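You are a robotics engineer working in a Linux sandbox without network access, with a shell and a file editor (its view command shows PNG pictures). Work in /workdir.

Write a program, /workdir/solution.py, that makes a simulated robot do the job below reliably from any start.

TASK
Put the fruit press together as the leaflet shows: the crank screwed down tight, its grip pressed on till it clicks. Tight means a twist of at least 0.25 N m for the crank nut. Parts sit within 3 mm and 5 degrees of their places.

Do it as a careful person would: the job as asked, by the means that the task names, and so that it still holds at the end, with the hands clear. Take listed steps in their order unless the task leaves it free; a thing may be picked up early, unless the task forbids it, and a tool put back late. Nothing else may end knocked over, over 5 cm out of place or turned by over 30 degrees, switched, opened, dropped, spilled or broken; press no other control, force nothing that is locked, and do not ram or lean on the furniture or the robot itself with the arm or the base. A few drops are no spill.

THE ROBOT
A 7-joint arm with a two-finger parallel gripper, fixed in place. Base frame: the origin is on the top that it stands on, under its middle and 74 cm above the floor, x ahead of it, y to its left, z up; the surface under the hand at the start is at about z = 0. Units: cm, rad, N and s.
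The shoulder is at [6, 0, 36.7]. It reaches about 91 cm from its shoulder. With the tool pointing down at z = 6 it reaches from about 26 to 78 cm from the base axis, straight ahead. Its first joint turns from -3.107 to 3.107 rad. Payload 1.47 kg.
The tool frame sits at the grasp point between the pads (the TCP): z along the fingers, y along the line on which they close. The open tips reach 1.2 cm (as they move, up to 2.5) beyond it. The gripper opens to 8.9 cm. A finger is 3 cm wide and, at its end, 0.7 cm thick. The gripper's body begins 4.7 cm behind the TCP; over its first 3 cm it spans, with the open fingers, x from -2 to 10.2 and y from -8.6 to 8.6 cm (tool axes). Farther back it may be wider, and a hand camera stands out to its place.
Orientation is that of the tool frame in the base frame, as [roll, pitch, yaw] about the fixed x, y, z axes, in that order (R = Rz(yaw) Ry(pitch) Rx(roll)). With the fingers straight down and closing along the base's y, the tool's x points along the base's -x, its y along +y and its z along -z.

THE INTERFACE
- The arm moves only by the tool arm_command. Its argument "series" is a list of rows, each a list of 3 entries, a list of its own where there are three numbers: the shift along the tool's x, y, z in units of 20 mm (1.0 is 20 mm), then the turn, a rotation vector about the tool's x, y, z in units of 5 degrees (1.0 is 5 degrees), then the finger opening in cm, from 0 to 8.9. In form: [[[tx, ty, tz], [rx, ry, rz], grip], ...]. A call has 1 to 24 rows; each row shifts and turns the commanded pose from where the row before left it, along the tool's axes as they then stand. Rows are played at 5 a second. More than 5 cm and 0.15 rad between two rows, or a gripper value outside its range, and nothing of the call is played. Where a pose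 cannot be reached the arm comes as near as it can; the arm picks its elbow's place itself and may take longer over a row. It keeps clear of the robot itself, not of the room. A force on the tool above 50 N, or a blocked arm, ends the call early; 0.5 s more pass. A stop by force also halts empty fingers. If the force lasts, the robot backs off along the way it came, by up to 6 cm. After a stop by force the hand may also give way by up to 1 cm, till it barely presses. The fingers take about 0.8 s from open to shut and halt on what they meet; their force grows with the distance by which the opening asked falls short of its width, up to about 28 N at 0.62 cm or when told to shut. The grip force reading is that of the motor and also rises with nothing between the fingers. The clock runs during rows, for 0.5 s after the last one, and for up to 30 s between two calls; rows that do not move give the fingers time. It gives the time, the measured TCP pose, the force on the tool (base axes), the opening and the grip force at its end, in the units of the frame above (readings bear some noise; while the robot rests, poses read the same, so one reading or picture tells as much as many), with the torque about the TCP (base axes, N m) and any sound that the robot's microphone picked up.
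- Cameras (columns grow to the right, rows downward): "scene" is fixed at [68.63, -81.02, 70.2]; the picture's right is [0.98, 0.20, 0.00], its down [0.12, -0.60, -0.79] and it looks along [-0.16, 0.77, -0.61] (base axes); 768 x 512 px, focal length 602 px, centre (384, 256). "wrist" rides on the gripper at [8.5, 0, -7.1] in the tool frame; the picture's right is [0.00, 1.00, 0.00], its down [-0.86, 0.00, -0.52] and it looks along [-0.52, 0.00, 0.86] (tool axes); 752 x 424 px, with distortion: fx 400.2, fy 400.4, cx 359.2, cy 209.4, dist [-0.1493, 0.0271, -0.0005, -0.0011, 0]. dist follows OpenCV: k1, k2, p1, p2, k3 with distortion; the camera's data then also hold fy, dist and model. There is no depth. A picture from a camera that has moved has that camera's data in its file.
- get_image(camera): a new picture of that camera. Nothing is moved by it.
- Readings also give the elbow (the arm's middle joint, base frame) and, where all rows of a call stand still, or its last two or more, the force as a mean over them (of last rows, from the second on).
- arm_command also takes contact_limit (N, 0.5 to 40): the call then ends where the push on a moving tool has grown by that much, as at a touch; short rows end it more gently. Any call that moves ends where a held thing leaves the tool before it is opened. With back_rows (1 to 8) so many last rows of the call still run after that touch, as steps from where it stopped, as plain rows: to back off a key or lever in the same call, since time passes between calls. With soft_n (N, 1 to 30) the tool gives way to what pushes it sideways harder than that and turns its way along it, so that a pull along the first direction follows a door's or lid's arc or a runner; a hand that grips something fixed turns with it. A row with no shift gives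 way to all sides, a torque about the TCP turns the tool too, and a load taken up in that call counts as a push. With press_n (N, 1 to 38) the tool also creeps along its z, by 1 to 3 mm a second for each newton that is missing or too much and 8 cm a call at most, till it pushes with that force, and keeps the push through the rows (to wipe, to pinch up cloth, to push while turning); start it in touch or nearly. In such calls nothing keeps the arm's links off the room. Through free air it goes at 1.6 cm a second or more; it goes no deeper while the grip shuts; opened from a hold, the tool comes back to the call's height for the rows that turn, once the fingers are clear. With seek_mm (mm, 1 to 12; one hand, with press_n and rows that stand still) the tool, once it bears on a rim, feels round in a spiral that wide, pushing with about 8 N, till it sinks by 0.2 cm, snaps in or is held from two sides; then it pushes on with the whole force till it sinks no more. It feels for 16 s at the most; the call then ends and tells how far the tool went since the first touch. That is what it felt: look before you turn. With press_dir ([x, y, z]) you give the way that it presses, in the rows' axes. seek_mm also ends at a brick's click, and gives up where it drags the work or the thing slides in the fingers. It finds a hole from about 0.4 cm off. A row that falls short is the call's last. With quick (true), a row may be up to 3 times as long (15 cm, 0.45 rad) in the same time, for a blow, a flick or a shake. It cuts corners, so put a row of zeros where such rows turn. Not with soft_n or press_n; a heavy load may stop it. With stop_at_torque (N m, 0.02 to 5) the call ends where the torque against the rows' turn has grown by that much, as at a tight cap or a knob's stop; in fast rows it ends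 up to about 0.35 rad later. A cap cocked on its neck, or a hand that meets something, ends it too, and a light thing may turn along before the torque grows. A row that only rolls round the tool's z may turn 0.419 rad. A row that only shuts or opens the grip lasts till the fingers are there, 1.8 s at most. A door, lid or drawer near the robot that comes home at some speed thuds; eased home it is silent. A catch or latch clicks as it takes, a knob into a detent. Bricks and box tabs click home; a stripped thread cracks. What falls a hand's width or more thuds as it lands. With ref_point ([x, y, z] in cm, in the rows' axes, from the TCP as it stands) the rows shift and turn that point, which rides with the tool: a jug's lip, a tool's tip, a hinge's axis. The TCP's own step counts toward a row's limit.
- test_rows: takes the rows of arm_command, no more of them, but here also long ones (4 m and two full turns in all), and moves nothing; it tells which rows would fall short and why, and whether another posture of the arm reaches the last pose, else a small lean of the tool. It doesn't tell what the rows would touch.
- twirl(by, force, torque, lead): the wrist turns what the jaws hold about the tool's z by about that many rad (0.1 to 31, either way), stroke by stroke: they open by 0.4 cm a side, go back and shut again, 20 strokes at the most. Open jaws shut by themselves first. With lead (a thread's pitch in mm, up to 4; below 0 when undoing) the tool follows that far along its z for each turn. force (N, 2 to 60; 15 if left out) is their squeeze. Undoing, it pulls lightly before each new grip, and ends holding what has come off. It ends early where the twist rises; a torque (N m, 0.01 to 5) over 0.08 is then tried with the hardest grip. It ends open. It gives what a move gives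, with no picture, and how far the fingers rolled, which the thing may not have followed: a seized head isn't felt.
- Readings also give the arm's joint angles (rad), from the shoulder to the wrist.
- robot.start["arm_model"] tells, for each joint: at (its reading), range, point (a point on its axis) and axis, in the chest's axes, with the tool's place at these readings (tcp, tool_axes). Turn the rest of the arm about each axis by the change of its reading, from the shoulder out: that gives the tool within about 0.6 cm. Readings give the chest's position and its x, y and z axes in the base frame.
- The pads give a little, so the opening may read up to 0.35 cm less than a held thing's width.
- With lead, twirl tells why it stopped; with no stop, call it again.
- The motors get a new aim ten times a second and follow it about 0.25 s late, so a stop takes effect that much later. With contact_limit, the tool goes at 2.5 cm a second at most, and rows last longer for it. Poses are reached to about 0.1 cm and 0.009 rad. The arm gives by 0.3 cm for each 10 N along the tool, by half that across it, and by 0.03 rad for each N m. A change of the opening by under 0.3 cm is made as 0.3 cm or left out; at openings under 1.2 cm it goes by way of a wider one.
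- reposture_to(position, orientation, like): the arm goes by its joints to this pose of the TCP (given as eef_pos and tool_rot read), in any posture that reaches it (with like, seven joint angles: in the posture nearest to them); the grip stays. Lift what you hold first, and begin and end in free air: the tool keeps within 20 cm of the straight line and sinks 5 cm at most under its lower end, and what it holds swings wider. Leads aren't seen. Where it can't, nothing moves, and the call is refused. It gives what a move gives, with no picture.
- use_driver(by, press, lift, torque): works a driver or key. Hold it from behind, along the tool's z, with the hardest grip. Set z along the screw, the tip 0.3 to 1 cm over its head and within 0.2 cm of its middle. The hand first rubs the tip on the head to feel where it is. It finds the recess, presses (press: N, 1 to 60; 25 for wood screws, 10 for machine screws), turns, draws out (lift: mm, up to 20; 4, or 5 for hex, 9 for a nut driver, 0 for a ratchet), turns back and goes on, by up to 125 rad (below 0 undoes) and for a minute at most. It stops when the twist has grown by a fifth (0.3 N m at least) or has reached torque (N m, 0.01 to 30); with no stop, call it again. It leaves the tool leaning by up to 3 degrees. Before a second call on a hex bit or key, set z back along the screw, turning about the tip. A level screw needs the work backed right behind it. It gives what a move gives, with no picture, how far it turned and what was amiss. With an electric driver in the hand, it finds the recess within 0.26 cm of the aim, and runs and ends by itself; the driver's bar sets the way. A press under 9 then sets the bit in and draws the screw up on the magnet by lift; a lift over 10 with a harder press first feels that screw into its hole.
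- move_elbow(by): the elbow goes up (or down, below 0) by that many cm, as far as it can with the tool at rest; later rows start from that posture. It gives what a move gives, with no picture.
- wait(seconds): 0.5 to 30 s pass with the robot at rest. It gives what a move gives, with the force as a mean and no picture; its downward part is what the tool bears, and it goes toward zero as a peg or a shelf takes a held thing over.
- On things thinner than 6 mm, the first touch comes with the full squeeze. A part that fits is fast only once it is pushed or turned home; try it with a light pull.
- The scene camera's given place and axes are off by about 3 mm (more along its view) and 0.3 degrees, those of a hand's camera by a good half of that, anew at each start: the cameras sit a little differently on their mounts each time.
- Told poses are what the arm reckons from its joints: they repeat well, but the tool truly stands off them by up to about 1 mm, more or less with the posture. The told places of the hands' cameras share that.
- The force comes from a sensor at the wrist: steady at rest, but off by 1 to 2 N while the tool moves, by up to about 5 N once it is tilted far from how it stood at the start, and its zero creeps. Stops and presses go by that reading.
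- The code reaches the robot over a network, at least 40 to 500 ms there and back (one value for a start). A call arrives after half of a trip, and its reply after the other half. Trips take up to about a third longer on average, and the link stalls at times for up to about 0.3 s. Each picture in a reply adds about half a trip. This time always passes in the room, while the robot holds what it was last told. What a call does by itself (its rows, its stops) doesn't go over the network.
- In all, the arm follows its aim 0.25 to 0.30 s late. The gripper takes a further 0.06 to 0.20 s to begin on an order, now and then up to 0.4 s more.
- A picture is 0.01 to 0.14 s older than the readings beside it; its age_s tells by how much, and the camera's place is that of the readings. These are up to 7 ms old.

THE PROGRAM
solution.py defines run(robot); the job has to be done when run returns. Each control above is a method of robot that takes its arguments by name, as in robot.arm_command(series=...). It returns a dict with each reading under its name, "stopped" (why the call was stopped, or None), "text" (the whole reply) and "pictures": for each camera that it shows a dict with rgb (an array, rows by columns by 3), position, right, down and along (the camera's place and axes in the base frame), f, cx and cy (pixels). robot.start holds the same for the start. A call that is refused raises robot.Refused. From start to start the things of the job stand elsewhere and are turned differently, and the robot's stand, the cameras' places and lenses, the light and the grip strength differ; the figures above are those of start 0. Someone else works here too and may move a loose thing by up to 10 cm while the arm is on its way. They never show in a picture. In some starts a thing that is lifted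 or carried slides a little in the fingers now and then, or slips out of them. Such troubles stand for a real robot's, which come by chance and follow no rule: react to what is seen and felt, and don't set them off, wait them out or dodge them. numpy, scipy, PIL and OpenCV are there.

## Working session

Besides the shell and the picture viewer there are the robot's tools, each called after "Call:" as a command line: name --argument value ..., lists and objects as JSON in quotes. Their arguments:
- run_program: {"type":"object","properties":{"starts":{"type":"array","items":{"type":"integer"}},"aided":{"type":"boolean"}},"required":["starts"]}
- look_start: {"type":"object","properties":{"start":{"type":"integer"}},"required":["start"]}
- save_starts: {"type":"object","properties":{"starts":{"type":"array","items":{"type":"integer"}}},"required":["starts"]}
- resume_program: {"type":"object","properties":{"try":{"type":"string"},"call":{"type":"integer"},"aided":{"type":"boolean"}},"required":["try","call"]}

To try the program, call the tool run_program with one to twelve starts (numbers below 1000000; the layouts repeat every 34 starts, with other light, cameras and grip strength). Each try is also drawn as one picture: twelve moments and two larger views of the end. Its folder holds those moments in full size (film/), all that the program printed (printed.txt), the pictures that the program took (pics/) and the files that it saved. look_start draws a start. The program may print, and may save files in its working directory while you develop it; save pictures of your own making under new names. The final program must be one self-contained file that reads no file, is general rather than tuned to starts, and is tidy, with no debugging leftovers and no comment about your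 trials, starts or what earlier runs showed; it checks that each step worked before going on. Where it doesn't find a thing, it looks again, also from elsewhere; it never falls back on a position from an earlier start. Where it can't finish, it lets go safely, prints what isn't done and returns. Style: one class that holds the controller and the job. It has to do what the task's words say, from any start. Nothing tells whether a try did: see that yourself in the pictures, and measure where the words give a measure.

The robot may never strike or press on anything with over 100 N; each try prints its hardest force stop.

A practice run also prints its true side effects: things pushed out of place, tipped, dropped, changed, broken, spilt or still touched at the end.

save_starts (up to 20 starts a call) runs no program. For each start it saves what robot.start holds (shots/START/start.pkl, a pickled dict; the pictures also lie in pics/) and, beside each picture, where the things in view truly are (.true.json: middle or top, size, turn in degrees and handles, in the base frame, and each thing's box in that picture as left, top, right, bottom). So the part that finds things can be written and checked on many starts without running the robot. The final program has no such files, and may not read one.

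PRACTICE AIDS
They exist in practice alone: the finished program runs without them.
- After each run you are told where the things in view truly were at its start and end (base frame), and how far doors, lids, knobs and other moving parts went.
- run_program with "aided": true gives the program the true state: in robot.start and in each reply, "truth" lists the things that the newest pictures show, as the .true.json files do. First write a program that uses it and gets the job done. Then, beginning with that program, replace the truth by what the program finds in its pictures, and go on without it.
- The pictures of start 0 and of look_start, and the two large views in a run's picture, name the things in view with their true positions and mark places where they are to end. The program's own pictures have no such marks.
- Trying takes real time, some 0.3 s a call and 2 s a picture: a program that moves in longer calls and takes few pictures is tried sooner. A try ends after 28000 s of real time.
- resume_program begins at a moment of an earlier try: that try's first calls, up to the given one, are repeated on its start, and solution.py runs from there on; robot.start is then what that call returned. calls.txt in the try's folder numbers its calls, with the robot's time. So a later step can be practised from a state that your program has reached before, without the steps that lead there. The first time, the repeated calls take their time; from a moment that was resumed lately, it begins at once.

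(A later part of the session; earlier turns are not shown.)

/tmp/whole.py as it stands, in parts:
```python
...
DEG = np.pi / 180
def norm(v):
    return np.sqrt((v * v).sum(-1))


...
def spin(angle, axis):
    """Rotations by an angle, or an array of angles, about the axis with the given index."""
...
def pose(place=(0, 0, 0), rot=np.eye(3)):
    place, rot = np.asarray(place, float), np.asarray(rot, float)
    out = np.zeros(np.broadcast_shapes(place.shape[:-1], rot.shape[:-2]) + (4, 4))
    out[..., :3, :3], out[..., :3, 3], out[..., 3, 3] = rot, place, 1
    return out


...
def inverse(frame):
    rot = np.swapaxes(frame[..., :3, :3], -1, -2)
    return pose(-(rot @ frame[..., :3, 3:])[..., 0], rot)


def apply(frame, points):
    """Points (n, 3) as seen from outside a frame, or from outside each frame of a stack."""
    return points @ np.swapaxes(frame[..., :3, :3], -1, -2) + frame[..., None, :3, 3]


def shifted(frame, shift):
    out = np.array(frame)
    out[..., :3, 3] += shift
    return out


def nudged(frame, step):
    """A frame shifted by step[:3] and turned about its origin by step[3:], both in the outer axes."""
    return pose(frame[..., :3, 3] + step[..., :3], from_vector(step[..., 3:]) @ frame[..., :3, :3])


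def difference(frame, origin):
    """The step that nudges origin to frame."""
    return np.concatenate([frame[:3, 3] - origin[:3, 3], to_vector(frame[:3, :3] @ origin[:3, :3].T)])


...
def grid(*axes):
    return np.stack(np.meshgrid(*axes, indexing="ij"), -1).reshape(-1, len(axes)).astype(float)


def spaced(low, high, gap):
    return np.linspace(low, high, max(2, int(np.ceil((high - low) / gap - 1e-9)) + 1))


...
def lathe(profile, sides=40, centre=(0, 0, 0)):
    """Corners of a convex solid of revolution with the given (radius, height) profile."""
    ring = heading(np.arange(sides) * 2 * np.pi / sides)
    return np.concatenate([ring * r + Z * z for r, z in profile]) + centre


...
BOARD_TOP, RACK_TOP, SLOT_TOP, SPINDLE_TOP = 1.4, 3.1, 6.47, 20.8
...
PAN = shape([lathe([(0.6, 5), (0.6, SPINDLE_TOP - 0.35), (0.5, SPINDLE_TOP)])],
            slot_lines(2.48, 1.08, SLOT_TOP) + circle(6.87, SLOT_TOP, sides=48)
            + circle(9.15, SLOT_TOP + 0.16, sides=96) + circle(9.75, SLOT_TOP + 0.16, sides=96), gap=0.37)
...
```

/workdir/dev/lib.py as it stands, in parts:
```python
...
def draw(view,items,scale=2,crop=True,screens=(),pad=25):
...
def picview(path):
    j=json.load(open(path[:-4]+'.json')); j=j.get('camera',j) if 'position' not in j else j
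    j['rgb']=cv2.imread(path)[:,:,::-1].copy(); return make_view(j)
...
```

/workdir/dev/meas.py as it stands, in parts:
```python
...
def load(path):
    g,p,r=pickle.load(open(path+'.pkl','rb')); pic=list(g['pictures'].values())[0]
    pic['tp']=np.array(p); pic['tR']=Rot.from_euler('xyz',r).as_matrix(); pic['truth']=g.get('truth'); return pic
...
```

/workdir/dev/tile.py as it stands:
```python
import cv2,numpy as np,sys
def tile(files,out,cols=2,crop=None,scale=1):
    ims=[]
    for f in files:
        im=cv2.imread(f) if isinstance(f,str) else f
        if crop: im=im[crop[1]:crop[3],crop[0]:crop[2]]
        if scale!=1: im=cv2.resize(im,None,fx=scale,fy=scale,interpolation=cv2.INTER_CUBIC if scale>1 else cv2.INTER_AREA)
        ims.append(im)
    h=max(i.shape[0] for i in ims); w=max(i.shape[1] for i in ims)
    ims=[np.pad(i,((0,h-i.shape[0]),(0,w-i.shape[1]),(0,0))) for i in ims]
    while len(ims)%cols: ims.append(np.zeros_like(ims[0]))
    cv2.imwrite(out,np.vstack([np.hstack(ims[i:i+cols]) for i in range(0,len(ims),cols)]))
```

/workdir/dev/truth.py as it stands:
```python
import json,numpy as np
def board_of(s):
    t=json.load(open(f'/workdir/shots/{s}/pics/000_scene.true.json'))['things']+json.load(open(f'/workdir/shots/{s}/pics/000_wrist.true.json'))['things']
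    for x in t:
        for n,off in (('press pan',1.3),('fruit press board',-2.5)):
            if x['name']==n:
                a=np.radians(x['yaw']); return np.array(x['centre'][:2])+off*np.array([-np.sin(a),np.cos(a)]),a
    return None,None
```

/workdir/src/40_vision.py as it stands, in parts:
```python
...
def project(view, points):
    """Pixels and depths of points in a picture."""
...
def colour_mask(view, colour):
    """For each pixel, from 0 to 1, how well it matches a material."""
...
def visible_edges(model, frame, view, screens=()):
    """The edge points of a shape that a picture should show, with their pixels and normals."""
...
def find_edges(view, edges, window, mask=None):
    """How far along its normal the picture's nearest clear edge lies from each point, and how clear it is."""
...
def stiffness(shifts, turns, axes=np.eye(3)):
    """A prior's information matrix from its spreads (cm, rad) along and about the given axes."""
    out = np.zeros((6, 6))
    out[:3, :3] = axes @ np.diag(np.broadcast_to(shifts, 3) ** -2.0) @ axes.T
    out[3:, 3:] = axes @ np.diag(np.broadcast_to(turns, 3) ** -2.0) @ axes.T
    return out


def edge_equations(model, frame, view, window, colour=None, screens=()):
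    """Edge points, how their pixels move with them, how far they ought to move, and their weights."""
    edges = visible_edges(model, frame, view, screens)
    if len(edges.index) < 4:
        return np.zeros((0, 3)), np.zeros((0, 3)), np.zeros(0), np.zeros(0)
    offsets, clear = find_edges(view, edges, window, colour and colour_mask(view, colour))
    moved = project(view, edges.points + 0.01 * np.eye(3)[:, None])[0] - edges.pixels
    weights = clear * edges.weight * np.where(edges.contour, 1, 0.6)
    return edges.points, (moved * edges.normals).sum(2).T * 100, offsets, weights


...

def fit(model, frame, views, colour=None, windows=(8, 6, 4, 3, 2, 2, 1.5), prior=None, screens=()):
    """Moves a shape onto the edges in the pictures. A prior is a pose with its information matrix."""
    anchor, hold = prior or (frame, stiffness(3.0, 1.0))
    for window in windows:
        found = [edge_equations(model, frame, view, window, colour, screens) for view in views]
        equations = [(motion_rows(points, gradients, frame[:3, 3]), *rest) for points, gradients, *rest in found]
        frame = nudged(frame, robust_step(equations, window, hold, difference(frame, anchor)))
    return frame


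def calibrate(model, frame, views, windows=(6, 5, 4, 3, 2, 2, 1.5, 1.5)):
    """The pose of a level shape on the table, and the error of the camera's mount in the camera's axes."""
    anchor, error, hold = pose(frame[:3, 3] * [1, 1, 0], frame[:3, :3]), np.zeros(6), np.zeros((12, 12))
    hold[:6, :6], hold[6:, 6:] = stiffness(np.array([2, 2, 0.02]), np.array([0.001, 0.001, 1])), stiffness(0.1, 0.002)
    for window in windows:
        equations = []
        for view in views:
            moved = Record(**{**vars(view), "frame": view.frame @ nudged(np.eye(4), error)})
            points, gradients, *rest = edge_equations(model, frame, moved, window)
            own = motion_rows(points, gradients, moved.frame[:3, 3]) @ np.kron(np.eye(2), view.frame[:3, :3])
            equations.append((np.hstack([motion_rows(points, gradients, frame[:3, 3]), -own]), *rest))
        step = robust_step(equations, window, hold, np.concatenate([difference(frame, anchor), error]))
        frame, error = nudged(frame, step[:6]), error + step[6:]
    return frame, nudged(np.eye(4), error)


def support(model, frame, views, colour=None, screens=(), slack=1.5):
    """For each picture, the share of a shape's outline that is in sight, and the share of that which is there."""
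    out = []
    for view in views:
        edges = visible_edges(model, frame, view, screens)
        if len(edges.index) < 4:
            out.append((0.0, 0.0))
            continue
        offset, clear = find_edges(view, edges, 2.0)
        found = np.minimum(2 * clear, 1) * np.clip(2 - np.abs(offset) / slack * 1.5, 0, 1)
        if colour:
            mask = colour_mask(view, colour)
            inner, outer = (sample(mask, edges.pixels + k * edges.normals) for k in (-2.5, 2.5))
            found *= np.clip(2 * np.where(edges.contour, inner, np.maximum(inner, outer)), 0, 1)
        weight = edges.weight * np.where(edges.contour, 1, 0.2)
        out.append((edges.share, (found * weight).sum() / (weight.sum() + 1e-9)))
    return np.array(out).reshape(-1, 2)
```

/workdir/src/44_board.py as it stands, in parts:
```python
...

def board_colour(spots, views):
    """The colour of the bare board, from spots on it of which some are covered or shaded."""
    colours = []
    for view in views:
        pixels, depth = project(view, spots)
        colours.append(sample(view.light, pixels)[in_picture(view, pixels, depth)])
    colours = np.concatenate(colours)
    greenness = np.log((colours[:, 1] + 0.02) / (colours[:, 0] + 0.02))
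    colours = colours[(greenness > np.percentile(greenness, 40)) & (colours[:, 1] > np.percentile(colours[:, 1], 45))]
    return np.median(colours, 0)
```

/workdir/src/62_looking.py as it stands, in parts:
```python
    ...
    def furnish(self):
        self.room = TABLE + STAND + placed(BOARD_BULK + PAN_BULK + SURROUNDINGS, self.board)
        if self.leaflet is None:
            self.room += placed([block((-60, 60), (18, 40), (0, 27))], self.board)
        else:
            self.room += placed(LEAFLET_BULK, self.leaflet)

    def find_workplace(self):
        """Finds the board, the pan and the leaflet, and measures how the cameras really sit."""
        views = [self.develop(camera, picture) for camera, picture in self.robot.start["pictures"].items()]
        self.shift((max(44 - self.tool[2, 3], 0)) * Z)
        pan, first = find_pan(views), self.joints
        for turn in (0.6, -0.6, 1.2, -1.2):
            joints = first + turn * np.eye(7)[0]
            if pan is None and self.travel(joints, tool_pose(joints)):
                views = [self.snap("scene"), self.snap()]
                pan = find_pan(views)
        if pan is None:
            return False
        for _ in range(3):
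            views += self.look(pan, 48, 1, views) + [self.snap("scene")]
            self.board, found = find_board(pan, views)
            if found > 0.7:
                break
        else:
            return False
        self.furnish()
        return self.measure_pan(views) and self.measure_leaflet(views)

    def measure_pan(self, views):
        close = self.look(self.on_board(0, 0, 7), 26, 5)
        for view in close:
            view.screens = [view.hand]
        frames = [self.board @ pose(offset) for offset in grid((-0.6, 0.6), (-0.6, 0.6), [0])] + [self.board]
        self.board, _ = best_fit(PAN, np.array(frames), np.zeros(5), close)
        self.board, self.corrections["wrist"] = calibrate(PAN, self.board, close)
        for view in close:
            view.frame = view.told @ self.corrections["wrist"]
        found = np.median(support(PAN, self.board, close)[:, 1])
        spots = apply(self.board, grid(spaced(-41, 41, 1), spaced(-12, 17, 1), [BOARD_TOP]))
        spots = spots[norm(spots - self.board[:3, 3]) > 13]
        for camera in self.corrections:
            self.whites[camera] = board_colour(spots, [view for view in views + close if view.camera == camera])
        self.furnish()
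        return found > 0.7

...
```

Call:
run_program --starts '[1,3,4,5,9,10,12,17]'

```text
start 1: the program ran to its end; ended at 80 s after 57 calls; force stops 0; side effects: none; picture: runs/009_start1/film.png
truly, at the start (base frame, cm): oak stave middle [28.9, 30.4, 3.6], turned -41.0 degrees; oak stave middle [29.1, 17.9, 3.6], turned 140.0 degrees; oak stave middle [25.9, 39.8, 1.9], turned -112.0 degrees; oak stave middle [19.9, 38.7, 5.3], turned -128.0 degrees; oak stave middle [13.4, 29.8, 1.9], turned 135.0 degrees; oak stave middle [22.6, 31.0, 1.9], turned -126.0 degrees; oak stave middle [38.3, 14.2, 1.9], turned 35.0 degrees; oak stave middle [53.4, 18.2, 5.3], turned 46.0 degrees; slotted ring middle [54.5, -18.4, 2.0], turned -45.0 degrees; pressing plunger middle [76.9, -21.0, 7.0], turned 22.0 degrees; spacer block middle [63.9, -26.3, 2.9], turned 51.0 degrees; thrust washer middle [15.8, 8.6, 1.8], turned -32.0 degrees; crank nut middle [60.7, -9.0, 2.7], turned 126.0 degrees; crank grip middle [29.2, 9.3, 2.6], turned 154.0 degrees; press pan middle [41.5, -0.9, 11.1], turned -45.0 degrees; fruit press board middle [44.2, 1.8, 1.6], turned -45.0 degrees
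truly, at the end (base frame, cm): oak stave middle [28.9, 30.4, 3.6], turned -41.0 degrees; oak stave middle [29.1, 17.9, 3.6], turned 140.0 degrees; oak stave middle [25.9, 39.8, 1.9], turned -112.0 degrees; oak stave middle [19.9, 38.7, 5.3], turned -128.0 degrees; oak stave middle [13.4, 29.8, 1.9], turned 135.0 degrees; oak stave middle [22.6, 31.0, 1.9], turned -126.0 degrees; oak stave middle [38.3, 14.2, 1.9], turned 35.0 degrees; oak stave middle [53.4, 18.2, 5.3], turned 46.0 degrees; slotted ring middle [54.5, -18.4, 2.0], turned -45.0 degrees; pressing plunger middle [76.9, -21.0, 7.0], turned 22.0 degrees; spacer block middle [63.9, -26.3, 2.9], turned 51.0 degrees; thrust washer middle [15.8, 8.6, 1.8], turned -32.0 degrees; crank nut middle [60.7, -9.0, 2.7], turned 126.0 degrees; crank grip middle [29.2, 9.3, 2.6], turned 154.0 degrees; press pan middle [41.5, -0.9, 11.1], turned -45.0 degrees; fruit press board middle [44.2, 1.8, 1.6], turned -45.0 degrees
True [42.36 -0.01  0.02] -45.18 corr [-0.02 -0.04 -0.47] [-0.22 -0.    0.17] leaf [29.95 21.73  0.42] {'wrist': array([0.65, 0.62, 0.56], dtype=float32), 'scene': array([0.72, 0.66, 0.58], dtype=float32)} cpu 4.2
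8 57 cpu 5.0

start 3: the program ran to its end; ended at 81 s after 63 calls; force stops 0; side effects: none; picture: runs/009_start3/film.png
truly, at the start (base frame, cm): oak stave middle [42.0, 53.2, 1.6], turned -18.0 degrees; oak stave middle [29.8, 28.7, 1.9], turned -174.0 degrees; oak stave middle [34.1, 51.9, 1.9], turned 93.0 degrees; oak stave middle [27.7, 45.6, 1.9], turned -166.0 degrees; oak stave middle [30.8, 39.7, 6.7], turned 29.0 degrees; oak stave middle [39.9, 36.6, 1.9], turned -177.0 degrees; oak stave middle [48.4, 40.0, 1.9], turned -166.0 degrees; oak stave middle [52.8, 32.0, 5.3], turned -107.0 degrees; slotted ring middle [22.9, -8.5, 2.0], turned 96.0 degrees; pressing plunger middle [35.5, -27.2, 7.0], turned -52.0 degrees; spacer block middle [21.5, -23.4, 2.9], turned 25.0 degrees; thrust washer middle [23.6, 33.4, 1.8], turned 136.0 degrees; crank nut middle [45.2, 2.3, 2.7], turned -116.0 degrees; crank grip middle [23.6, 27.9, 2.6], turned 114.0 degrees; press pan middle [28.7, 10.0, 11.1], turned -90.0 degrees; fruit press board middle [32.5, 10.0, 1.6], turned -90.0 degrees
truly, at the end (base frame, cm): oak stave middle [42.0, 53.2, 1.6], turned -18.0 degrees; oak stave middle [29.8, 28.7, 1.9], turned -174.0 degrees; oak stave middle [34.1, 51.9, 1.9], turned 93.0 degrees; oak stave middle [27.7, 45.6, 1.9], turned -166.0 degrees; oak stave middle [30.8, 39.7, 6.7], turned 29.0 degrees; oak stave middle [39.9, 36.6, 1.9], turned -177.0 degrees; oak stave middle [48.4, 40.0, 1.9], turned -166.0 degrees; oak stave middle [52.8, 32.0, 5.3], turned -107.0 degrees; slotted ring middle [22.9, -8.5, 2.0], turned 96.0 degrees; pressing plunger middle [35.5, -27.2, 7.0], turned -52.0 degrees; spacer block middle [21.5,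 -23.4, 2.9], turned 25.0 degrees; thrust washer middle [23.6, 33.4, 1.8], turned 136.0 degrees; crank nut middle [45.2, 2.3, 2.7], turned -116.0 degrees; crank grip middle [23.6, 27.9, 2.6], turned 114.0 degrees; press pan middle [28.7, 10.0, 11.1], turned -90.0 degrees; fruit press board middle [32.5, 10.0, 1.6], turned -90.0 degrees
False [30.19  9.69 -0.02] -89.86 corr [-0.02  0.28 -0.2 ] [ 0.14  0.02 -0.14] leaf None {'wrist': array([0.85, 0.81, 0.73], dtype=float32), 'scene': array([0.71, 0.69, 0.63], dtype=float32)} cpu 5.1
8 63 cpu 6.0

start 4: the program ran to its end; ended at 103 s after 55 calls; force stops 0; side effects: none; picture: runs/009_start4/film.png
truly, at the start (base frame, cm): oak stave middle [45.4, 4.5, 3.5], turned -35.0 degrees; oak stave middle [39.6, 9.8, 1.9], turned 157.0 degrees; oak stave middle [47.8, 0.6, 1.9], turned 173.0 degrees; oak stave middle [53.4, -10.4, 0.5], turned 54.0 degrees; oak stave middle [24.8, -11.1, 1.9], turned -81.0 degrees; oak stave middle [34.4, -9.7, 3.6], turned 116.0 degrees; oak stave middle [31.5, 10.8, 1.9], turned 101.0 degrees; oak stave middle [46.4, -32.1, 1.9], turned 162.0 degrees; slotted ring middle [17.7, -53.5, 2.0], turned -105.0 degrees; pressing plunger middle [42.4, -66.0, 7.0], turned -70.0 degrees; spacer block middle [22.1, -68.4, 2.9], turned -121.0 degrees; thrust washer middle [22.2, -15.6, 1.8], turned 122.0 degrees; crank nut middle [41.9, -53.0, 2.7], turned 172.0 degrees; crank grip middle [14.1, -13.6, 2.1], turned -179.0 degrees
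truly, at the end (base frame, cm): oak stave middle [45.4, 4.5, 3.5], turned -35.0 degrees; oak stave middle [39.6, 9.8, 1.9], turned 157.0 degrees; oak stave middle [47.8, 0.6, 1.9], turned 173.0 degrees; oak stave middle [53.4, -10.4, 0.5], turned 54.0 degrees; oak stave middle [24.8, -11.1, 1.9], turned -81.0 degrees; oak stave middle [34.4, -9.7, 3.6], turned 116.0 degrees; oak stave middle [31.5, 10.8, 1.9], turned 101.0 degrees; oak stave middle [46.4, -32.1, 1.9], turned 162.0 degrees; slotted ring middle [17.7, -53.5, 2.0], turned -105.0 degrees; pressing plunger middle [42.4, -66.0, 7.0], turned -70.0 degrees; spacer block middle [22.1, -68.4, 2.9], turned -121.0 degrees; thrust washer middle [22.2, -15.6, 1.8], turned 122.0 degrees; crank nut middle [41.9, -53.0, 2.7], turned 172.0 degrees; crank grip middle [14.1, -13.6, 2.1], turned -179.0 degrees; press pan middle [28.7, -30.0, 11.1], turned -90.0 degrees; fruit press board middle [32.5, -30.0, 1.6], turned -90.0 degrees
posture off 10 [-0.85 -0.04 -0.03  2.29  0.01  0.77  0.86] [-0.67 -0.04 -0.2   2.29  0.    0.77  0.87]
posture off 26 [-1.2   0.03 -0.02  2.16  0.48  0.81  1.2 ] [-1.35  0.03  0.13  2.16  0.47  0.82  1.21]
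True [ 30.   -30.03  -0.08] -90.04 corr [-0.06 -0.    0.19] [ 0.02 -0.13 -0.06] leaf [27.7  21.8   0.24] {'wrist': array([0.78, 0.79, 0.75], dtype=float32), 'scene': array([0.89, 0.88, 0.82], dtype=float32)} cpu 3.6
posture off 36 [-1.49  0.03  0.38  2.32  0.04  0.48  2.02] [-1.16  0.03  0.04  2.32  0.06  0.48  2.01]
posture off 51 [-0.33 -0.04  0.03  2.27  0.03  1.25  0.43] [-0.11 -0.04 -0.18  2.27  0.03  1.25  0.44]
8 55 cpu 4.4

start 5: the program ran to its end; ended at 98 s after 56 calls; force stops 0; side effects: none; picture: runs/009_start5/film.png
truly, at the start (base frame, cm): oak stave middle [40.2, 0.2, 6.7], turned 25.0 degrees; oak stave middle [29.8, -9.7, 1.9], turned 168.0 degrees; oak stave middle [37.6, -5.9, 1.9], turned 178.0 degrees; oak stave middle [28.5, -22.3, 1.9], turned 155.0 degrees; oak stave middle [54.9, -2.2, 0.5], turned 93.0 degrees; oak stave middle [38.3, 6.3, 1.9], turned -89.0 degrees; oak stave middle [47.2, 4.4, 1.9], turned -156.0 degrees; oak stave middle [47.8, -16.8, 1.9], turned 167.0 degrees; slotted ring middle [25.5, -56.5, 2.0], turned -90.0 degrees; pressing plunger middle [44.1, -72.0, 7.0], turned -90.0 degrees; spacer block middle [20.1, -68.0, 2.9], turned 17.0 degrees; thrust washer middle [19.9, -11.2, 1.8], turned 1.0 degrees; crank nut middle [37.5, -58.6, 2.7], turned 97.0 degrees; crank grip middle [19.2, -21.0, 2.6], turned -124.0 degrees; press pan middle [28.7, -35.0, 11.1], turned -90.0 degrees; fruit press board middle [32.5, -35.0, 1.6], turned -90.0 degrees
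truly, at the end (base frame, cm): oak stave middle [40.2, 0.2, 6.7], turned 25.0 degrees; oak stave middle [29.8, -9.7, 1.9], turned 168.0 degrees; oak stave middle [37.6, -5.9, 1.9], turned 178.0 degrees; oak stave middle [28.5, -22.3, 1.9], turned 155.0 degrees; oak stave middle [54.9, -2.2, 0.5], turned 93.0 degrees; oak stave middle [38.3, 6.3, 1.9], turned -89.0 degrees; oak stave middle [47.2, 4.4, 1.9], turned -156.0 degrees; oak stave middle [47.8, -16.8, 1.9], turned 167.0 degrees; slotted ring middle [25.5, -56.5, 2.0], turned -90.0 degrees; pressing plunger middle [44.1, -72.0, 7.0], turned -90.0 degrees; spacer block middle [20.1, -68.0, 2.9], turned 17.0 degrees; thrust washer middle [19.9, -11.2, 1.8], turned 1.0 degrees; crank nut middle [37.5, -58.6, 2.7], turned 97.0 degrees; crank grip middle [19.2, -21.0, 2.6], turned -124.0 degrees; press pan middle [28.7, -35.0, 11.1], turned -90.0 degrees; fruit press board middle [32.5, -35.0, 1.6], turned -90.0 degrees
posture off 15 [-0.86 -0.08  0.2   2.52 -0.48  0.71 -1.34] [-0.68 -0.07  0.02  2.52 -0.5   0.71 -1.32]
False [ 30.18 -35.24   0.09] -89.7 corr [-0.05  0.06 -0.22] [-0.59 -0.1  -0.26] leaf None {'wrist': array([0.71, 0.68, 0.63], dtype=float32), 'scene': array([0.7 , 0.67, 0.62], dtype=float32)} cpu 2.5
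posture off 38 [-0.81 -0.   -0.1   2.04  0.02  1.02  1.09] [-0.99  0.    0.07  2.04  0.03  1.02  1.09]
8 56 cpu 3.6

start 9: the program ran to its end; ended at 77 s after 52 calls; force stops 0; side effects: none; picture: runs/009_start9/film.png
truly, at the start (base frame, cm): oak stave middle [38.8, 6.7, 2.9], turned -7.0 degrees; oak stave middle [39.2, -4.4, 6.7], turned 30.0 degrees; oak stave middle [47.8, -1.4, 1.9], turned -171.0 degrees; oak stave middle [39.3, 4.6, 1.9], turned -14.0 degrees; oak stave middle [41.4, 8.9, 3.9], turned -69.0 degrees; oak stave middle [29.5, -1.2, 2.8], turned -7.0 degrees; oak stave middle [28.0, -6.6, 1.9], turned 156.0 degrees; oak stave middle [46.8, -28.2, 1.9], turned -142.0 degrees; slotted ring middle [19.1, -51.3, 2.0], turned -99.0 degrees; pressing plunger middle [31.3, -76.2, 6.3], turned 39.0 degrees; spacer block middle [20.2, -64.2, 2.9], turned 83.0 degrees; thrust washer middle [15.3, -8.5, 1.2], turned 100.0 degrees; crank nut middle [37.7, -61.9, 2.7], turned -169.0 degrees; crank grip middle [20.7, -5.3, 2.6], turned 104.0 degrees; press pan middle [28.7, -30.0, 11.1], turned -90.0 degrees; fruit press board middle [32.5, -30.0, 1.6], turned -90.0 degrees
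truly, at the end (base frame, cm): oak stave middle [38.8, 6.7, 2.9], turned -7.0 degrees; oak stave middle [39.2, -4.4, 6.7], turned 30.0 degrees; oak stave middle [47.8, -1.4, 1.9], turned -171.0 degrees; oak stave middle [39.3, 4.6, 1.9], turned -14.0 degrees; oak stave middle [41.4, 8.9, 3.9], turned -69.0 degrees; oak stave middle [29.5, -1.2, 2.8], turned -7.0 degrees; oak stave middle [28.0, -6.6, 1.9], turned 156.0 degrees; oak stave middle [46.8, -28.2, 1.9], turned -142.0 degrees; slotted ring middle [19.1, -51.3, 2.0], turned -99.0 degrees; pressing plunger middle [31.3, -76.2, 6.3], turned 39.0 degrees; spacer block middle [20.2, -64.2, 2.9], turned 83.0 degrees; thrust washer middle [15.3, -8.5, 1.2], turned 100.0 degrees; crank nut middle [37.7, -61.9, 2.7], turned -169.0 degrees; crank grip middle [20.7, -5.3, 2.6], turned 104.0 degrees
True [ 29.93 -29.88   0.01] -89.95 corr [-0.06  0.17  0.03] [-0.1   0.01  0.13] leaf [27.83 21.64  0.56] {'wrist': array([0.73, 0.72, 0.65], dtype=float32), 'scene': array([0.77, 0.73, 0.64], dtype=float32)} cpu 3.7
8 52 cpu 4.5

start 10: the program ran to its end; ended at 82 s after 58 calls; force stops 0; side effects: none; picture: runs/009_start10/film.png
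truly, at the start (base frame, cm): oak stave middle [57.6, -47.7, 2.5], turned 22.0 degrees; oak stave middle [70.4, -49.5, 1.3], turned -90.0 degrees; oak stave middle [58.9, -38.2, 6.7], turned 126.0 degrees; oak stave middle [64.9, -38.0, 6.7], turned -21.0 degrees; oak stave middle [79.8, -38.8, 1.9], turned -103.0 degrees; oak stave middle [76.8, -42.4, 3.6], turned 0.0 degrees; oak stave middle [57.9, -24.8, 1.9], turned 155.0 degrees; oak stave middle [53.3, -45.4, 1.9], turned 12.0 degrees; slotted ring middle [19.4, -20.5, 2.0], turned 73.0 degrees; pressing plunger middle [2.3, -35.6, 7.0], turned -152.0 degrees; spacer block middle [5.9, -22.8, 2.9], turned -139.0 degrees; thrust washer middle [62.6, -22.3, 1.8], turned -38.0 degrees; crank nut middle [17.2, -37.7, 2.7], turned 2.0 degrees; crank grip middle [60.8, -13.1, 1.2], turned 105.0 degrees; press pan middle [40.0, -28.7, 11.1], turned -180.0 degrees; fruit press board middle [40.0, -32.5, 1.6], turned -180.0 degrees
truly, at the end (base frame, cm): oak stave middle [57.6, -47.7, 2.5], turned 22.0 degrees; oak stave middle [70.4, -49.5, 1.3], turned -90.0 degrees; oak stave middle [58.9, -38.2, 6.7], turned 126.0 degrees; oak stave middle [64.9, -38.0, 6.7], turned -21.0 degrees; oak stave middle [79.8, -38.8, 1.9], turned -103.0 degrees; oak stave middle [76.8, -42.4, 3.6], turned 0.0 degrees; oak stave middle [57.9, -24.8, 1.9], turned 155.0 degrees; oak stave middle [53.3, -45.4, 1.9], turned 12.0 degrees; pressing plunger middle [2.3, -35.6, 7.0], turned -152.0 degrees; spacer block middle [5.9, -22.8, 2.9], turned -139.0 degrees; thrust washer middle [62.6, -22.3, 1.8], turned -38.0 degrees; crank nut middle [17.2, -37.7, 2.7], turned 2.0 degrees; crank grip middle [60.8, -13.1, 1.2], turned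 105.0 degrees; press pan middle [40.0, -28.7, 11.1], turned -180.0 degrees; fruit press board middle [40.0, -32.5, 1.6], turned -180.0 degrees
posture off 12 [-0.78  0.07  0.18  2.28 -0.15  0.8  -1.54] [-0.62  0.07  0.02  2.27 -0.13  0.8  -1.56]
False [ 40.16 -30.1   -0.12] 179.92 corr [ 0.12  0.03 -0.01] [-0.09 -0.14  0.02] leaf None {'wrist': array([0.79, 0.73, 0.63], dtype=float32), 'scene': array([0.66, 0.63, 0.54], dtype=float32)} cpu 2.7
REFUSED 37 reposture_to {'position': array([ 14.43, -25.88,  28.29]), 'like': array([-1.36, -0.7 ,  0.13,  2.77,  0.04,  1.04,  0.09]), 'orientation': array([ 3.09, -0.03, -1.37])} it found no way there; nothing moved
REFUSED 38 reposture_to {'position': array([  9.92, -27.52,  27.11]), 'like': array([-1.41, -0.65, -0.05,  2.78,  0.02,  0.99,  0.05]), 'orientation': array([-3.09, -0.02, -1.51])} it found no way there; nothing moved
posture off 43 [-1.4   0.   -0.15  2.12 -1.69 -0.27 -1.25] [-1.25  0.   -0.3   2.13 -1.68 -0.28 -1.26]
8 58 cpu 3.5

start 12: the program ran to its end; ended at 93 s after 58 calls; force stops 0; side effects: none; picture: runs/009_start12/film.png
truly, at the start (base frame, cm): oak stave middle [27.2, 19.3, 2.7], turned 44.0 degrees; oak stave middle [27.2, 23.4, 1.9], turned -49.0 degrees; oak stave middle [31.4, 27.0, 3.1], turned 30.0 degrees; oak stave middle [3.8, 26.4, 1.9], turned 24.0 degrees; oak stave middle [12.8, 32.5, 3.1], turned 66.0 degrees; oak stave middle [18.1, 37.2, 3.6], turned 117.0 degrees; oak stave middle [18.8, 33.8, 1.9], turned 105.0 degrees; oak stave middle [39.7, 38.2, 1.9], turned 35.0 degrees; slotted ring middle [66.9, 18.6, 2.0], turned -85.0 degrees; pressing plunger middle [82.6, 35.8, 7.0], turned -3.0 degrees; spacer block middle [85.2, 19.7, 2.9], turned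 -63.0 degrees; thrust washer middle [22.8, 12.3, 1.8], turned 53.0 degrees; crank nut middle [59.9, 41.6, 2.7], turned -173.0 degrees; crank grip middle [29.0, 8.8, 2.1], turned -141.0 degrees; press pan middle [45.0, 23.7, 11.1], turned 0.0 degrees
truly, at the end (base frame, cm): oak stave middle [27.2, 19.3, 2.7], turned 44.0 degrees; oak stave middle [27.2, 23.4, 1.9], turned -49.0 degrees; oak stave middle [31.4, 27.0, 3.1], turned 30.0 degrees; oak stave middle [3.8, 26.4, 1.9], turned 24.0 degrees; oak stave middle [12.8, 32.5, 3.1], turned 66.0 degrees; oak stave middle [18.1, 37.2, 3.6], turned 117.0 degrees; oak stave middle [18.8, 33.8, 1.9], turned 105.0 degrees; oak stave middle [39.7, 38.2, 1.9], turned 35.0 degrees; slotted ring middle [66.9, 18.6, 2.0], turned -85.0 degrees; pressing plunger middle [82.6, 35.8, 7.0], turned -3.0 degrees; spacer block middle [85.2, 19.7, 2.9], turned -63.0 degrees; thrust washer middle [22.8, 12.3, 1.8], turned 53.0 degrees; crank nut middle [59.9, 41.6, 2.7], turned -173.0 degrees; crank grip middle [29.0, 8.8, 2.1], turned -141.0 degrees; press pan middle [45.0, 23.7, 11.1], turned 0.0 degrees; fruit press board middle [45.0, 27.5, 1.6], turned 0.0 degrees
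posture off 12 [ 1.08  0.02 -0.49  2.26 -0.11  0.57  1.92] [ 0.9   0.02 -0.32  2.26 -0.11  0.57  1.92]
posture off 13 [ 1.08  0.02 -0.43  2.3  -0.2   0.6   1.09] [ 0.9   0.02 -0.25  2.3  -0.21  0.6   1.1 ]
posture off 14 [ 1.27  0.03 -0.55  2.33 -0.29  0.64  0.26] [ 0.91  0.03 -0.18  2.33 -0.3   0.65  0.27]
posture off 16 [ 1.64  0.04 -0.78  2.4  -0.46  0.7  -1.41] [ 1.34  0.03 -0.48  2.4  -0.48  0.71 -1.39]
True [44.99 25.12 -0.07] 0.09 corr [ 0.03  0.13 -0.03] [ 0.02 -0.01 -0.11] leaf [28.01 20.66  0.36] {'wrist': array([0.68, 0.65, 0.57], dtype=float32), 'scene': array([0.69, 0.67, 0.59], dtype=float32)} cpu 3.5
8 58 cpu 4.3

start 17: the program ran to its end; ended at 95 s after 59 calls; force stops 0; side effects: none; picture: runs/009_start17/film.png
truly, at the start (base frame, cm): oak stave middle [56.9, -0.1, 0.5], turned -68.0 degrees; oak stave middle [28.3, 8.8, 2.9], turned 170.0 degrees; oak stave middle [30.7, 21.4, 1.9], turned -29.0 degrees; oak stave middle [49.9, 8.8, 1.5], turned -157.0 degrees; oak stave middle [28.5, 6.8, 1.9], turned 178.0 degrees; oak stave middle [39.7, 26.0, 0.5], turned 93.0 degrees; oak stave middle [38.7, 17.9, 1.9], turned -19.0 degrees; oak stave middle [51.8, -24.6, 5.3], turned 22.0 degrees; slotted ring middle [22.8, -41.1, 2.0], turned -36.0 degrees; pressing plunger middle [40.7, -37.3, 7.0], turned -111.0 degrees; spacer block middle [21.6, -55.7, 2.9], turned -96.0 degrees; thrust washer middle [17.6, 2.2, 1.8], turned -106.0 degrees; crank nut middle [29.3, -65.9, 1.3], turned 162.0 degrees; crank grip middle [23.5, -5.0, 2.6], turned -111.0 degrees; press pan middle [28.7, -20.0, 11.1], turned -90.0 degrees; fruit press board middle [32.5, -20.0, 1.6], turned -90.0 degrees
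truly, at the end (base frame, cm): oak stave middle [56.9, -0.1, 0.5], turned -68.0 degrees; oak stave middle [28.3, 8.8, 2.9], turned 170.0 degrees; oak stave middle [30.7, 21.4, 1.9], turned -29.0 degrees; oak stave middle [49.9, 8.8, 1.5], turned -157.0 degrees; oak stave middle [28.5, 6.8, 1.9], turned 178.0 degrees; oak stave middle [39.7, 26.0, 0.5], turned 93.0 degrees; oak stave middle [38.7, 17.9, 1.9], turned -19.0 degrees; oak stave middle [51.8, -24.6, 5.3], turned 22.0 degrees; slotted ring middle [22.8, -41.1, 2.0], turned -36.0 degrees; pressing plunger middle [40.7, -37.3, 7.0], turned -111.0 degrees; spacer block middle [21.6, -55.7, 2.9], turned -96.0 degrees; thrust washer middle [17.6, 2.2, 1.8], turned -106.0 degrees; crank nut middle [29.3, -65.9, 1.3], turned 162.0 degrees; crank grip middle [23.5, -5.0, 2.6], turned -111.0 degrees; press pan middle [28.7, -20.0, 11.1], turned -90.0 degrees; fruit press board middle [32.5, -20.0, 1.6], turned -90.0 degrees
posture off 31 [-0.6  -0.07  0.54  1.61  1.18 -0.11 -0.34] [-0.4  -0.07  0.35  1.63  1.12 -0.12 -0.29]
posture off 32 [-0.82  0.04  0.59  1.58  0.71  0.37 -1.11] [-0.46  0.04  0.23  1.58  0.73  0.38 -1.11]
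True [ 30.12 -20.12  -0.09] -90.2 corr [-0.07  0.01  0.11] [-0.08 -0.04  0.03] leaf [28.05 22.35 -0.07] {'wrist': array([0.75, 0.77, 0.78], dtype=float32), 'scene': array([0.77, 0.87, 0.89], dtype=float32)} cpu 4.4
8 59 cpu 5.2
```

```bash
cd /workdir/dev; cat > t3.py <<'E'
from lib import *
from truth import board_of
ims=[]
for s in (5,3,10):
    d=f'../runs/009_start{s}/pics/'; fs=sorted(glob.glob(d+'*wrist.png')); c,a=board_of(s); B=pose([*c,0],spin(a,2))
    vs=[picview(f) for f in fs]; ages=[json.load(open(f[:-4]+'.json'))['age_s'] for f in fs]
    cl=[(v,g) for v,g in zip(vs,ages) if abs(norm(v.frame[:3,3]-B[:3,3]-7*Z)-26)<1 or abs(norm(v.frame[:3,3]-B[:3,3]-7*Z)-33)<.5]
    for v,g in cl:
        T=fit(PAN,B,[v],windows=(10,8,6,4,3,2,2)); dd=difference(T@pose([0,0,6.47]),B@pose([0,0,6.47]))
        print(s,g,dd[:3],dd[3:]/DEG,'in cam',dd[:3]@v.frame[:3,:3],support(PAN,T,[v]))
        if s==5: ims.append(draw(v,[(PAN,T)],1.2,pad=10))
tile(ims,'a.png',3)
E
python3 t3.py
```

```text
5 0.054 [ 0.055 -0.004 -0.249] [0.076 0.362 0.117] in cam [ 0.024 -0.108  0.23 ] [[1.    0.991]]
5 0.041 [-0.18  -0.046 -0.238] [-0.356 -0.24   0.109] in cam [ 0.128 -0.035  0.271] [[1.    0.981]]
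5 0.028 [-0.071 -0.188 -0.228] [-0.112  0.068  0.166] in cam [ 0.032 -0.046  0.299] [[1.    0.947]]
5 0.054 [-0.047  0.167 -0.332] [-0.162  0.092  0.121] in cam [ 0.124 -0.175  0.308] [[1.   0.96]]
5 0.042 [ 0.131 -0.117 -0.164] [-0.09   0.117  0.111] in cam [ 0.055 -0.069  0.223] [[1.    0.907]]
3 0.049 [-0.214 -0.229 -0.39 ] [-0.192 -0.302 -0.052] in cam [ 0.304 -0.175  0.356] [[1.    0.984]]
3 0.046 [ 0.264  0.09  -0.374] [ 0.131  0.14  -0.056] in cam [ 0.209 -0.075  0.41 ] [[1.    0.947]]
3 0.044 [ 0.148 -0.403 -0.371] [-0.118 -0.059  0.014] in cam [ 0.328 -0.105  0.451] [[1.    0.966]]
3 0.033 [-0.128  0.253 -0.384] [ 0.075  0.07  -0.047] in cam [ 0.238 -0.192  0.367] [[1.    0.946]]
3 0.026 [ 0.393 -0.184 -0.285] [-0.024 -0.1   -0.052] in cam [ 0.247 -0.09   0.448] [[1.    0.875]]
10 0.045 [ 0.167 -0.174 -0.107] [-0.322  0.017  0.056] in cam [-0.232 -0.118  0.046] [[1.    0.981]]
10 0.025 [-0.29   0.307 -0.125] [0.403 0.109 0.072] in cam [-0.405 -0.171  0.03 ] [[0.988 0.975]]
10 0.036 [-0.292 -0.161 -0.136] [-0.109  0.142  0.014] in cam [-0.285 -0.216 -0.042] [[1.    0.958]]
10 0.045 [ 0.192  0.344 -0.167] [ 0.315 -0.162  0.009] in cam [-0.393 -0.127  0.112] [[1.    0.965]]
10 0.037 [ 0.04  -0.228 -0.166] [-0.111 -0.118 -0.1  ] in cam [-0.217 -0.184  0.006] [[1.    0.964]]
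```

View /workdir/dev/a.png

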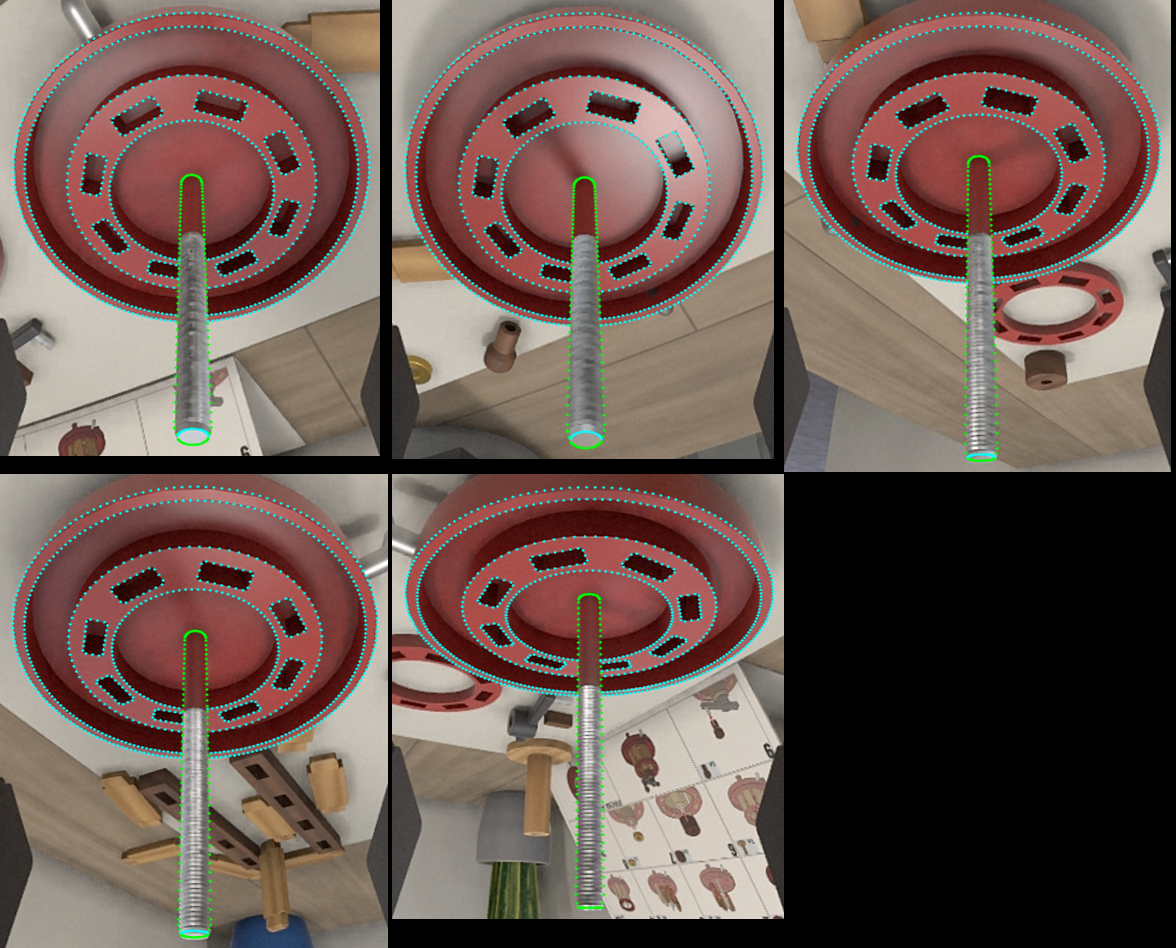

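```bash
cd /workdir; python3 - <<'E'
s=open('src/40_vision.py').read()
a=s.index('def edge_equations'); b=s.index('def support')
s=s[:a]+'''def fit(model, frame, views, colour=None, windows=(8, 6, 4, 3, 2, 2, 1.5), prior=None, screens=()):
    """Moves a shape onto the edges in the pictures. A prior is a pose with its information matrix."""
    anchor, hold = prior or (frame, stiffness(3.0, 1.0))
    for window in windows:
        rows, offsets, weights = [np.zeros((0, 6))], [np.zeros(0)], [np.zeros(0)]
        for view in views:
            edges = visible_edges(model, frame, view, screens)
            if len(edges.index) < 4:
                continue
            offset, clear = find_edges(view, edges, window, colour and colour_mask(view, colour))
            moved = project(view, edges.points + 0.01 * np.eye(3)[:, None])[0] - edges.pixels
            gradient = (moved * edges.normals).sum(2).T * 100
            rows.append(np.hstack([gradient, np.cross(edges.points - frame[:3, 3], gradient)]))
            offsets.append(offset)
            weights.append(clear * edges.weight * np.where(edges.contour, 1, 0.6))
        rows, offsets, weights = np.concatenate(rows), np.concatenate(offsets), np.concatenate(weights)
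        step, away = np.zeros(6), difference(frame, anchor)
        damping = stiffness(0.1 * window, 0.04 * window)
        for scale in (window, 0.5 * window, 0.35 * window):
            robust = weights / (1 + ((offsets - rows @ step) / scale) ** 2) ** 2 / max(0.3 * window, 0.7) ** 2
            information = rows.T @ (rows * robust[:, None]) + hold
            step = np.linalg.solve(information + damping, rows.T @ (robust * offsets) - hold @ away)
        frame = nudged(frame, step)
    return frame


'''+s[b:]
open('src/40_vision.py','w').write(s)
s=open('src/44_board.py').read()
s=s.replace('def board_colour','''def fit_pan(board, view):
    """The pan's frame as one close picture shows it, and how well its edges match."""
    hold = stiffness(2.0, np.array([0.01, 0.01, 0.1]))
    results = []
    for offset in (0 * X, 0.7 * X, -0.7 * X, 0.7 * Y, -0.7 * Y):
        frame = shifted(board, offset)
        frame = fit(PAN, frame, [view], windows=(12, 10, 8, 6, 4, 3, 2, 1.5), prior=(frame, hold))
        results.append((frame, support(PAN, frame, [view])[0, 1]))
        if results[-1][1] > 0.85:
            break
    return max(results, key=lambda result: result[1])


def calibrate(board, cameras, pans):
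    """The board's frame and the error of the camera's mount that make the pan stand still in all pictures."""
    marks = np.vstack([lathe([(7, SLOT_TOP)], 4), [[0, 0, SPINDLE_TOP]]])
    seen = apply(inverse(cameras) @ pans, marks)

    def frames(values):
        return nudged(board, values[:6] * [1, 1, 1, 0, 0, 1]), nudged(np.eye(4), values[6:])

    def misses(values):
        frame, error = frames(values)
        return np.concatenate([(apply(cameras @ error, seen) - apply(frame, marks)).ravel() / 0.1, [frame[2, 3] / 0.03],
                               values[3:5], values[6:9] / 0.2, values[9:] / 0.003])

    board = pose(board[:3, 3], spin(np.arctan2(board[1, 0], board[0, 0]), 2))
    return frames(least_squares(misses, np.zeros(12), loss="soft_l1", f_scale=1.5).x)


def board_colour''')
open('src/44_board.py','w').write(s)
s=open('src/62_looking.py').read()
a=s.index("        frames = [self.board @ pose(offset)"); b=s.index("        spots = apply(self.board, grid(spaced(-41")
s=s[:a]+'''        fits = [(view.told, *fit_pan(self.board, view)) for view in close]
        fits = [(camera, pan) for camera, pan, found in fits if found > 0.75]
        if len(fits) < 3:
            return False
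        self.board, self.corrections["wrist"] = calibrate(self.board, *np.swapaxes(fits, 0, 1))
'''+s[b:]
s=s.replace("        self.furnish()\n        return found > 0.7\n","        self.furnish()\n        return True\n")
open('src/62_looking.py','w').write(s)
E
cd dev; cat > t3.py <<'E'
from lib import *
from truth import board_of
for s in (1,3,5,9,10,12,17):
    d=f'../runs/009_start{s}/pics/'; fs=sorted(glob.glob(d+'*wrist.png')); c,a=board_of(s); B=pose([*c,0],spin(a,2))
    vs=[picview(f) for f in fs]; B0=nudged(B,np.array([.5,-.6,0,0,0,.02]))
    cl=[v for v in vs if abs(norm(v.frame[:3,3]-B[:3,3]-7*Z)-26)<1 or abs(norm(v.frame[:3,3]-B[:3,3]-7*Z)-33)<.7]
    F=[fit_pan(B0,v) for v in cl]
    b,e=calibrate(B0,np.array([v.frame for v in cl]),np.array([f for f,q in F])); dd=difference(b,B); de=difference(e,np.eye(4))
    res=np.array([apply(v.frame@e@inverse(v.frame)@f,np.array([[0,0,6.47]]))[0]-b[:3,3]-6.47*Z for v,(f,q) in zip(cl,F)])
    print(s,np.array([q for f,q in F]).round(2),dd[:3],dd[5]/DEG.__round__(5),'|',de[:3],de[3:]/DEG,'res',res.std(0),res.mean(0))
E
python3 t3.py
```

```text
1 [0.98 0.57 0.96 0.98 0.95 1.  ] [ 0.04  -0.137  0.001] 0.0976212024613871 | [-0.08   0.046 -0.354] [-0.153  0.192 -0.041] res [0.116 0.141 0.036] [ 0.012 -0.013  0.002]
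3 [0.98 0.95 0.97 0.57 0.87] [ 0.08  -0.029 -0.004] 0.11787512760211494 | [-0.178  0.106 -0.449] [-0.025 -0.069 -0.048] res [0.193 0.13  0.194] [ 0.061  0.04  -0.062]
5 [0.99 0.98 0.95 0.96 0.91] [-0.053 -0.003 -0.006] 0.09131135893338103 | [-0.072  0.037 -0.268] [-0.082 -0.024  0.022] res [0.01  0.015 0.05 ] [-0.003 -0.007 -0.006]
9 [0.98 0.7  0.97 0.95 0.95] [ 0.036  0.039 -0.022] 0.38575767824208346 | [-0.037  0.105 -0.036] [-0.079 -0.005  0.026] res [0.161 0.109 0.183] [ 0.042 -0.021 -0.06 ]
10 [0.98 0.46 0.96 0.96 0.96] [ 0.05  -0.06  -0.024] 0.06152121970781095 | [ 0.082  0.123 -0.043] [-0.029  0.135  0.062] res [0.16  0.236 0.069] [ 0.008 -0.026 -0.025]
12 [0.98 0.98 0.76 0.94 0.71] [0.097 0.067 0.028] 0.6582652118711453 | [ 0.036  0.016 -0.206] [-0.246 -0.05  -0.064] res [0.106 0.099 0.057] [-0.001  0.023  0.008]
17 [0.99 0.98 0.96 0.99 0.9 ] [ 0.071 -0.094 -0.008] -0.11400952015354597 | [-0.067  0.046  0.062] [-0.124 -0.032 -0.04 ] res [0.021 0.019 0.023] [ 0.01  -0.004 -0.004]
```

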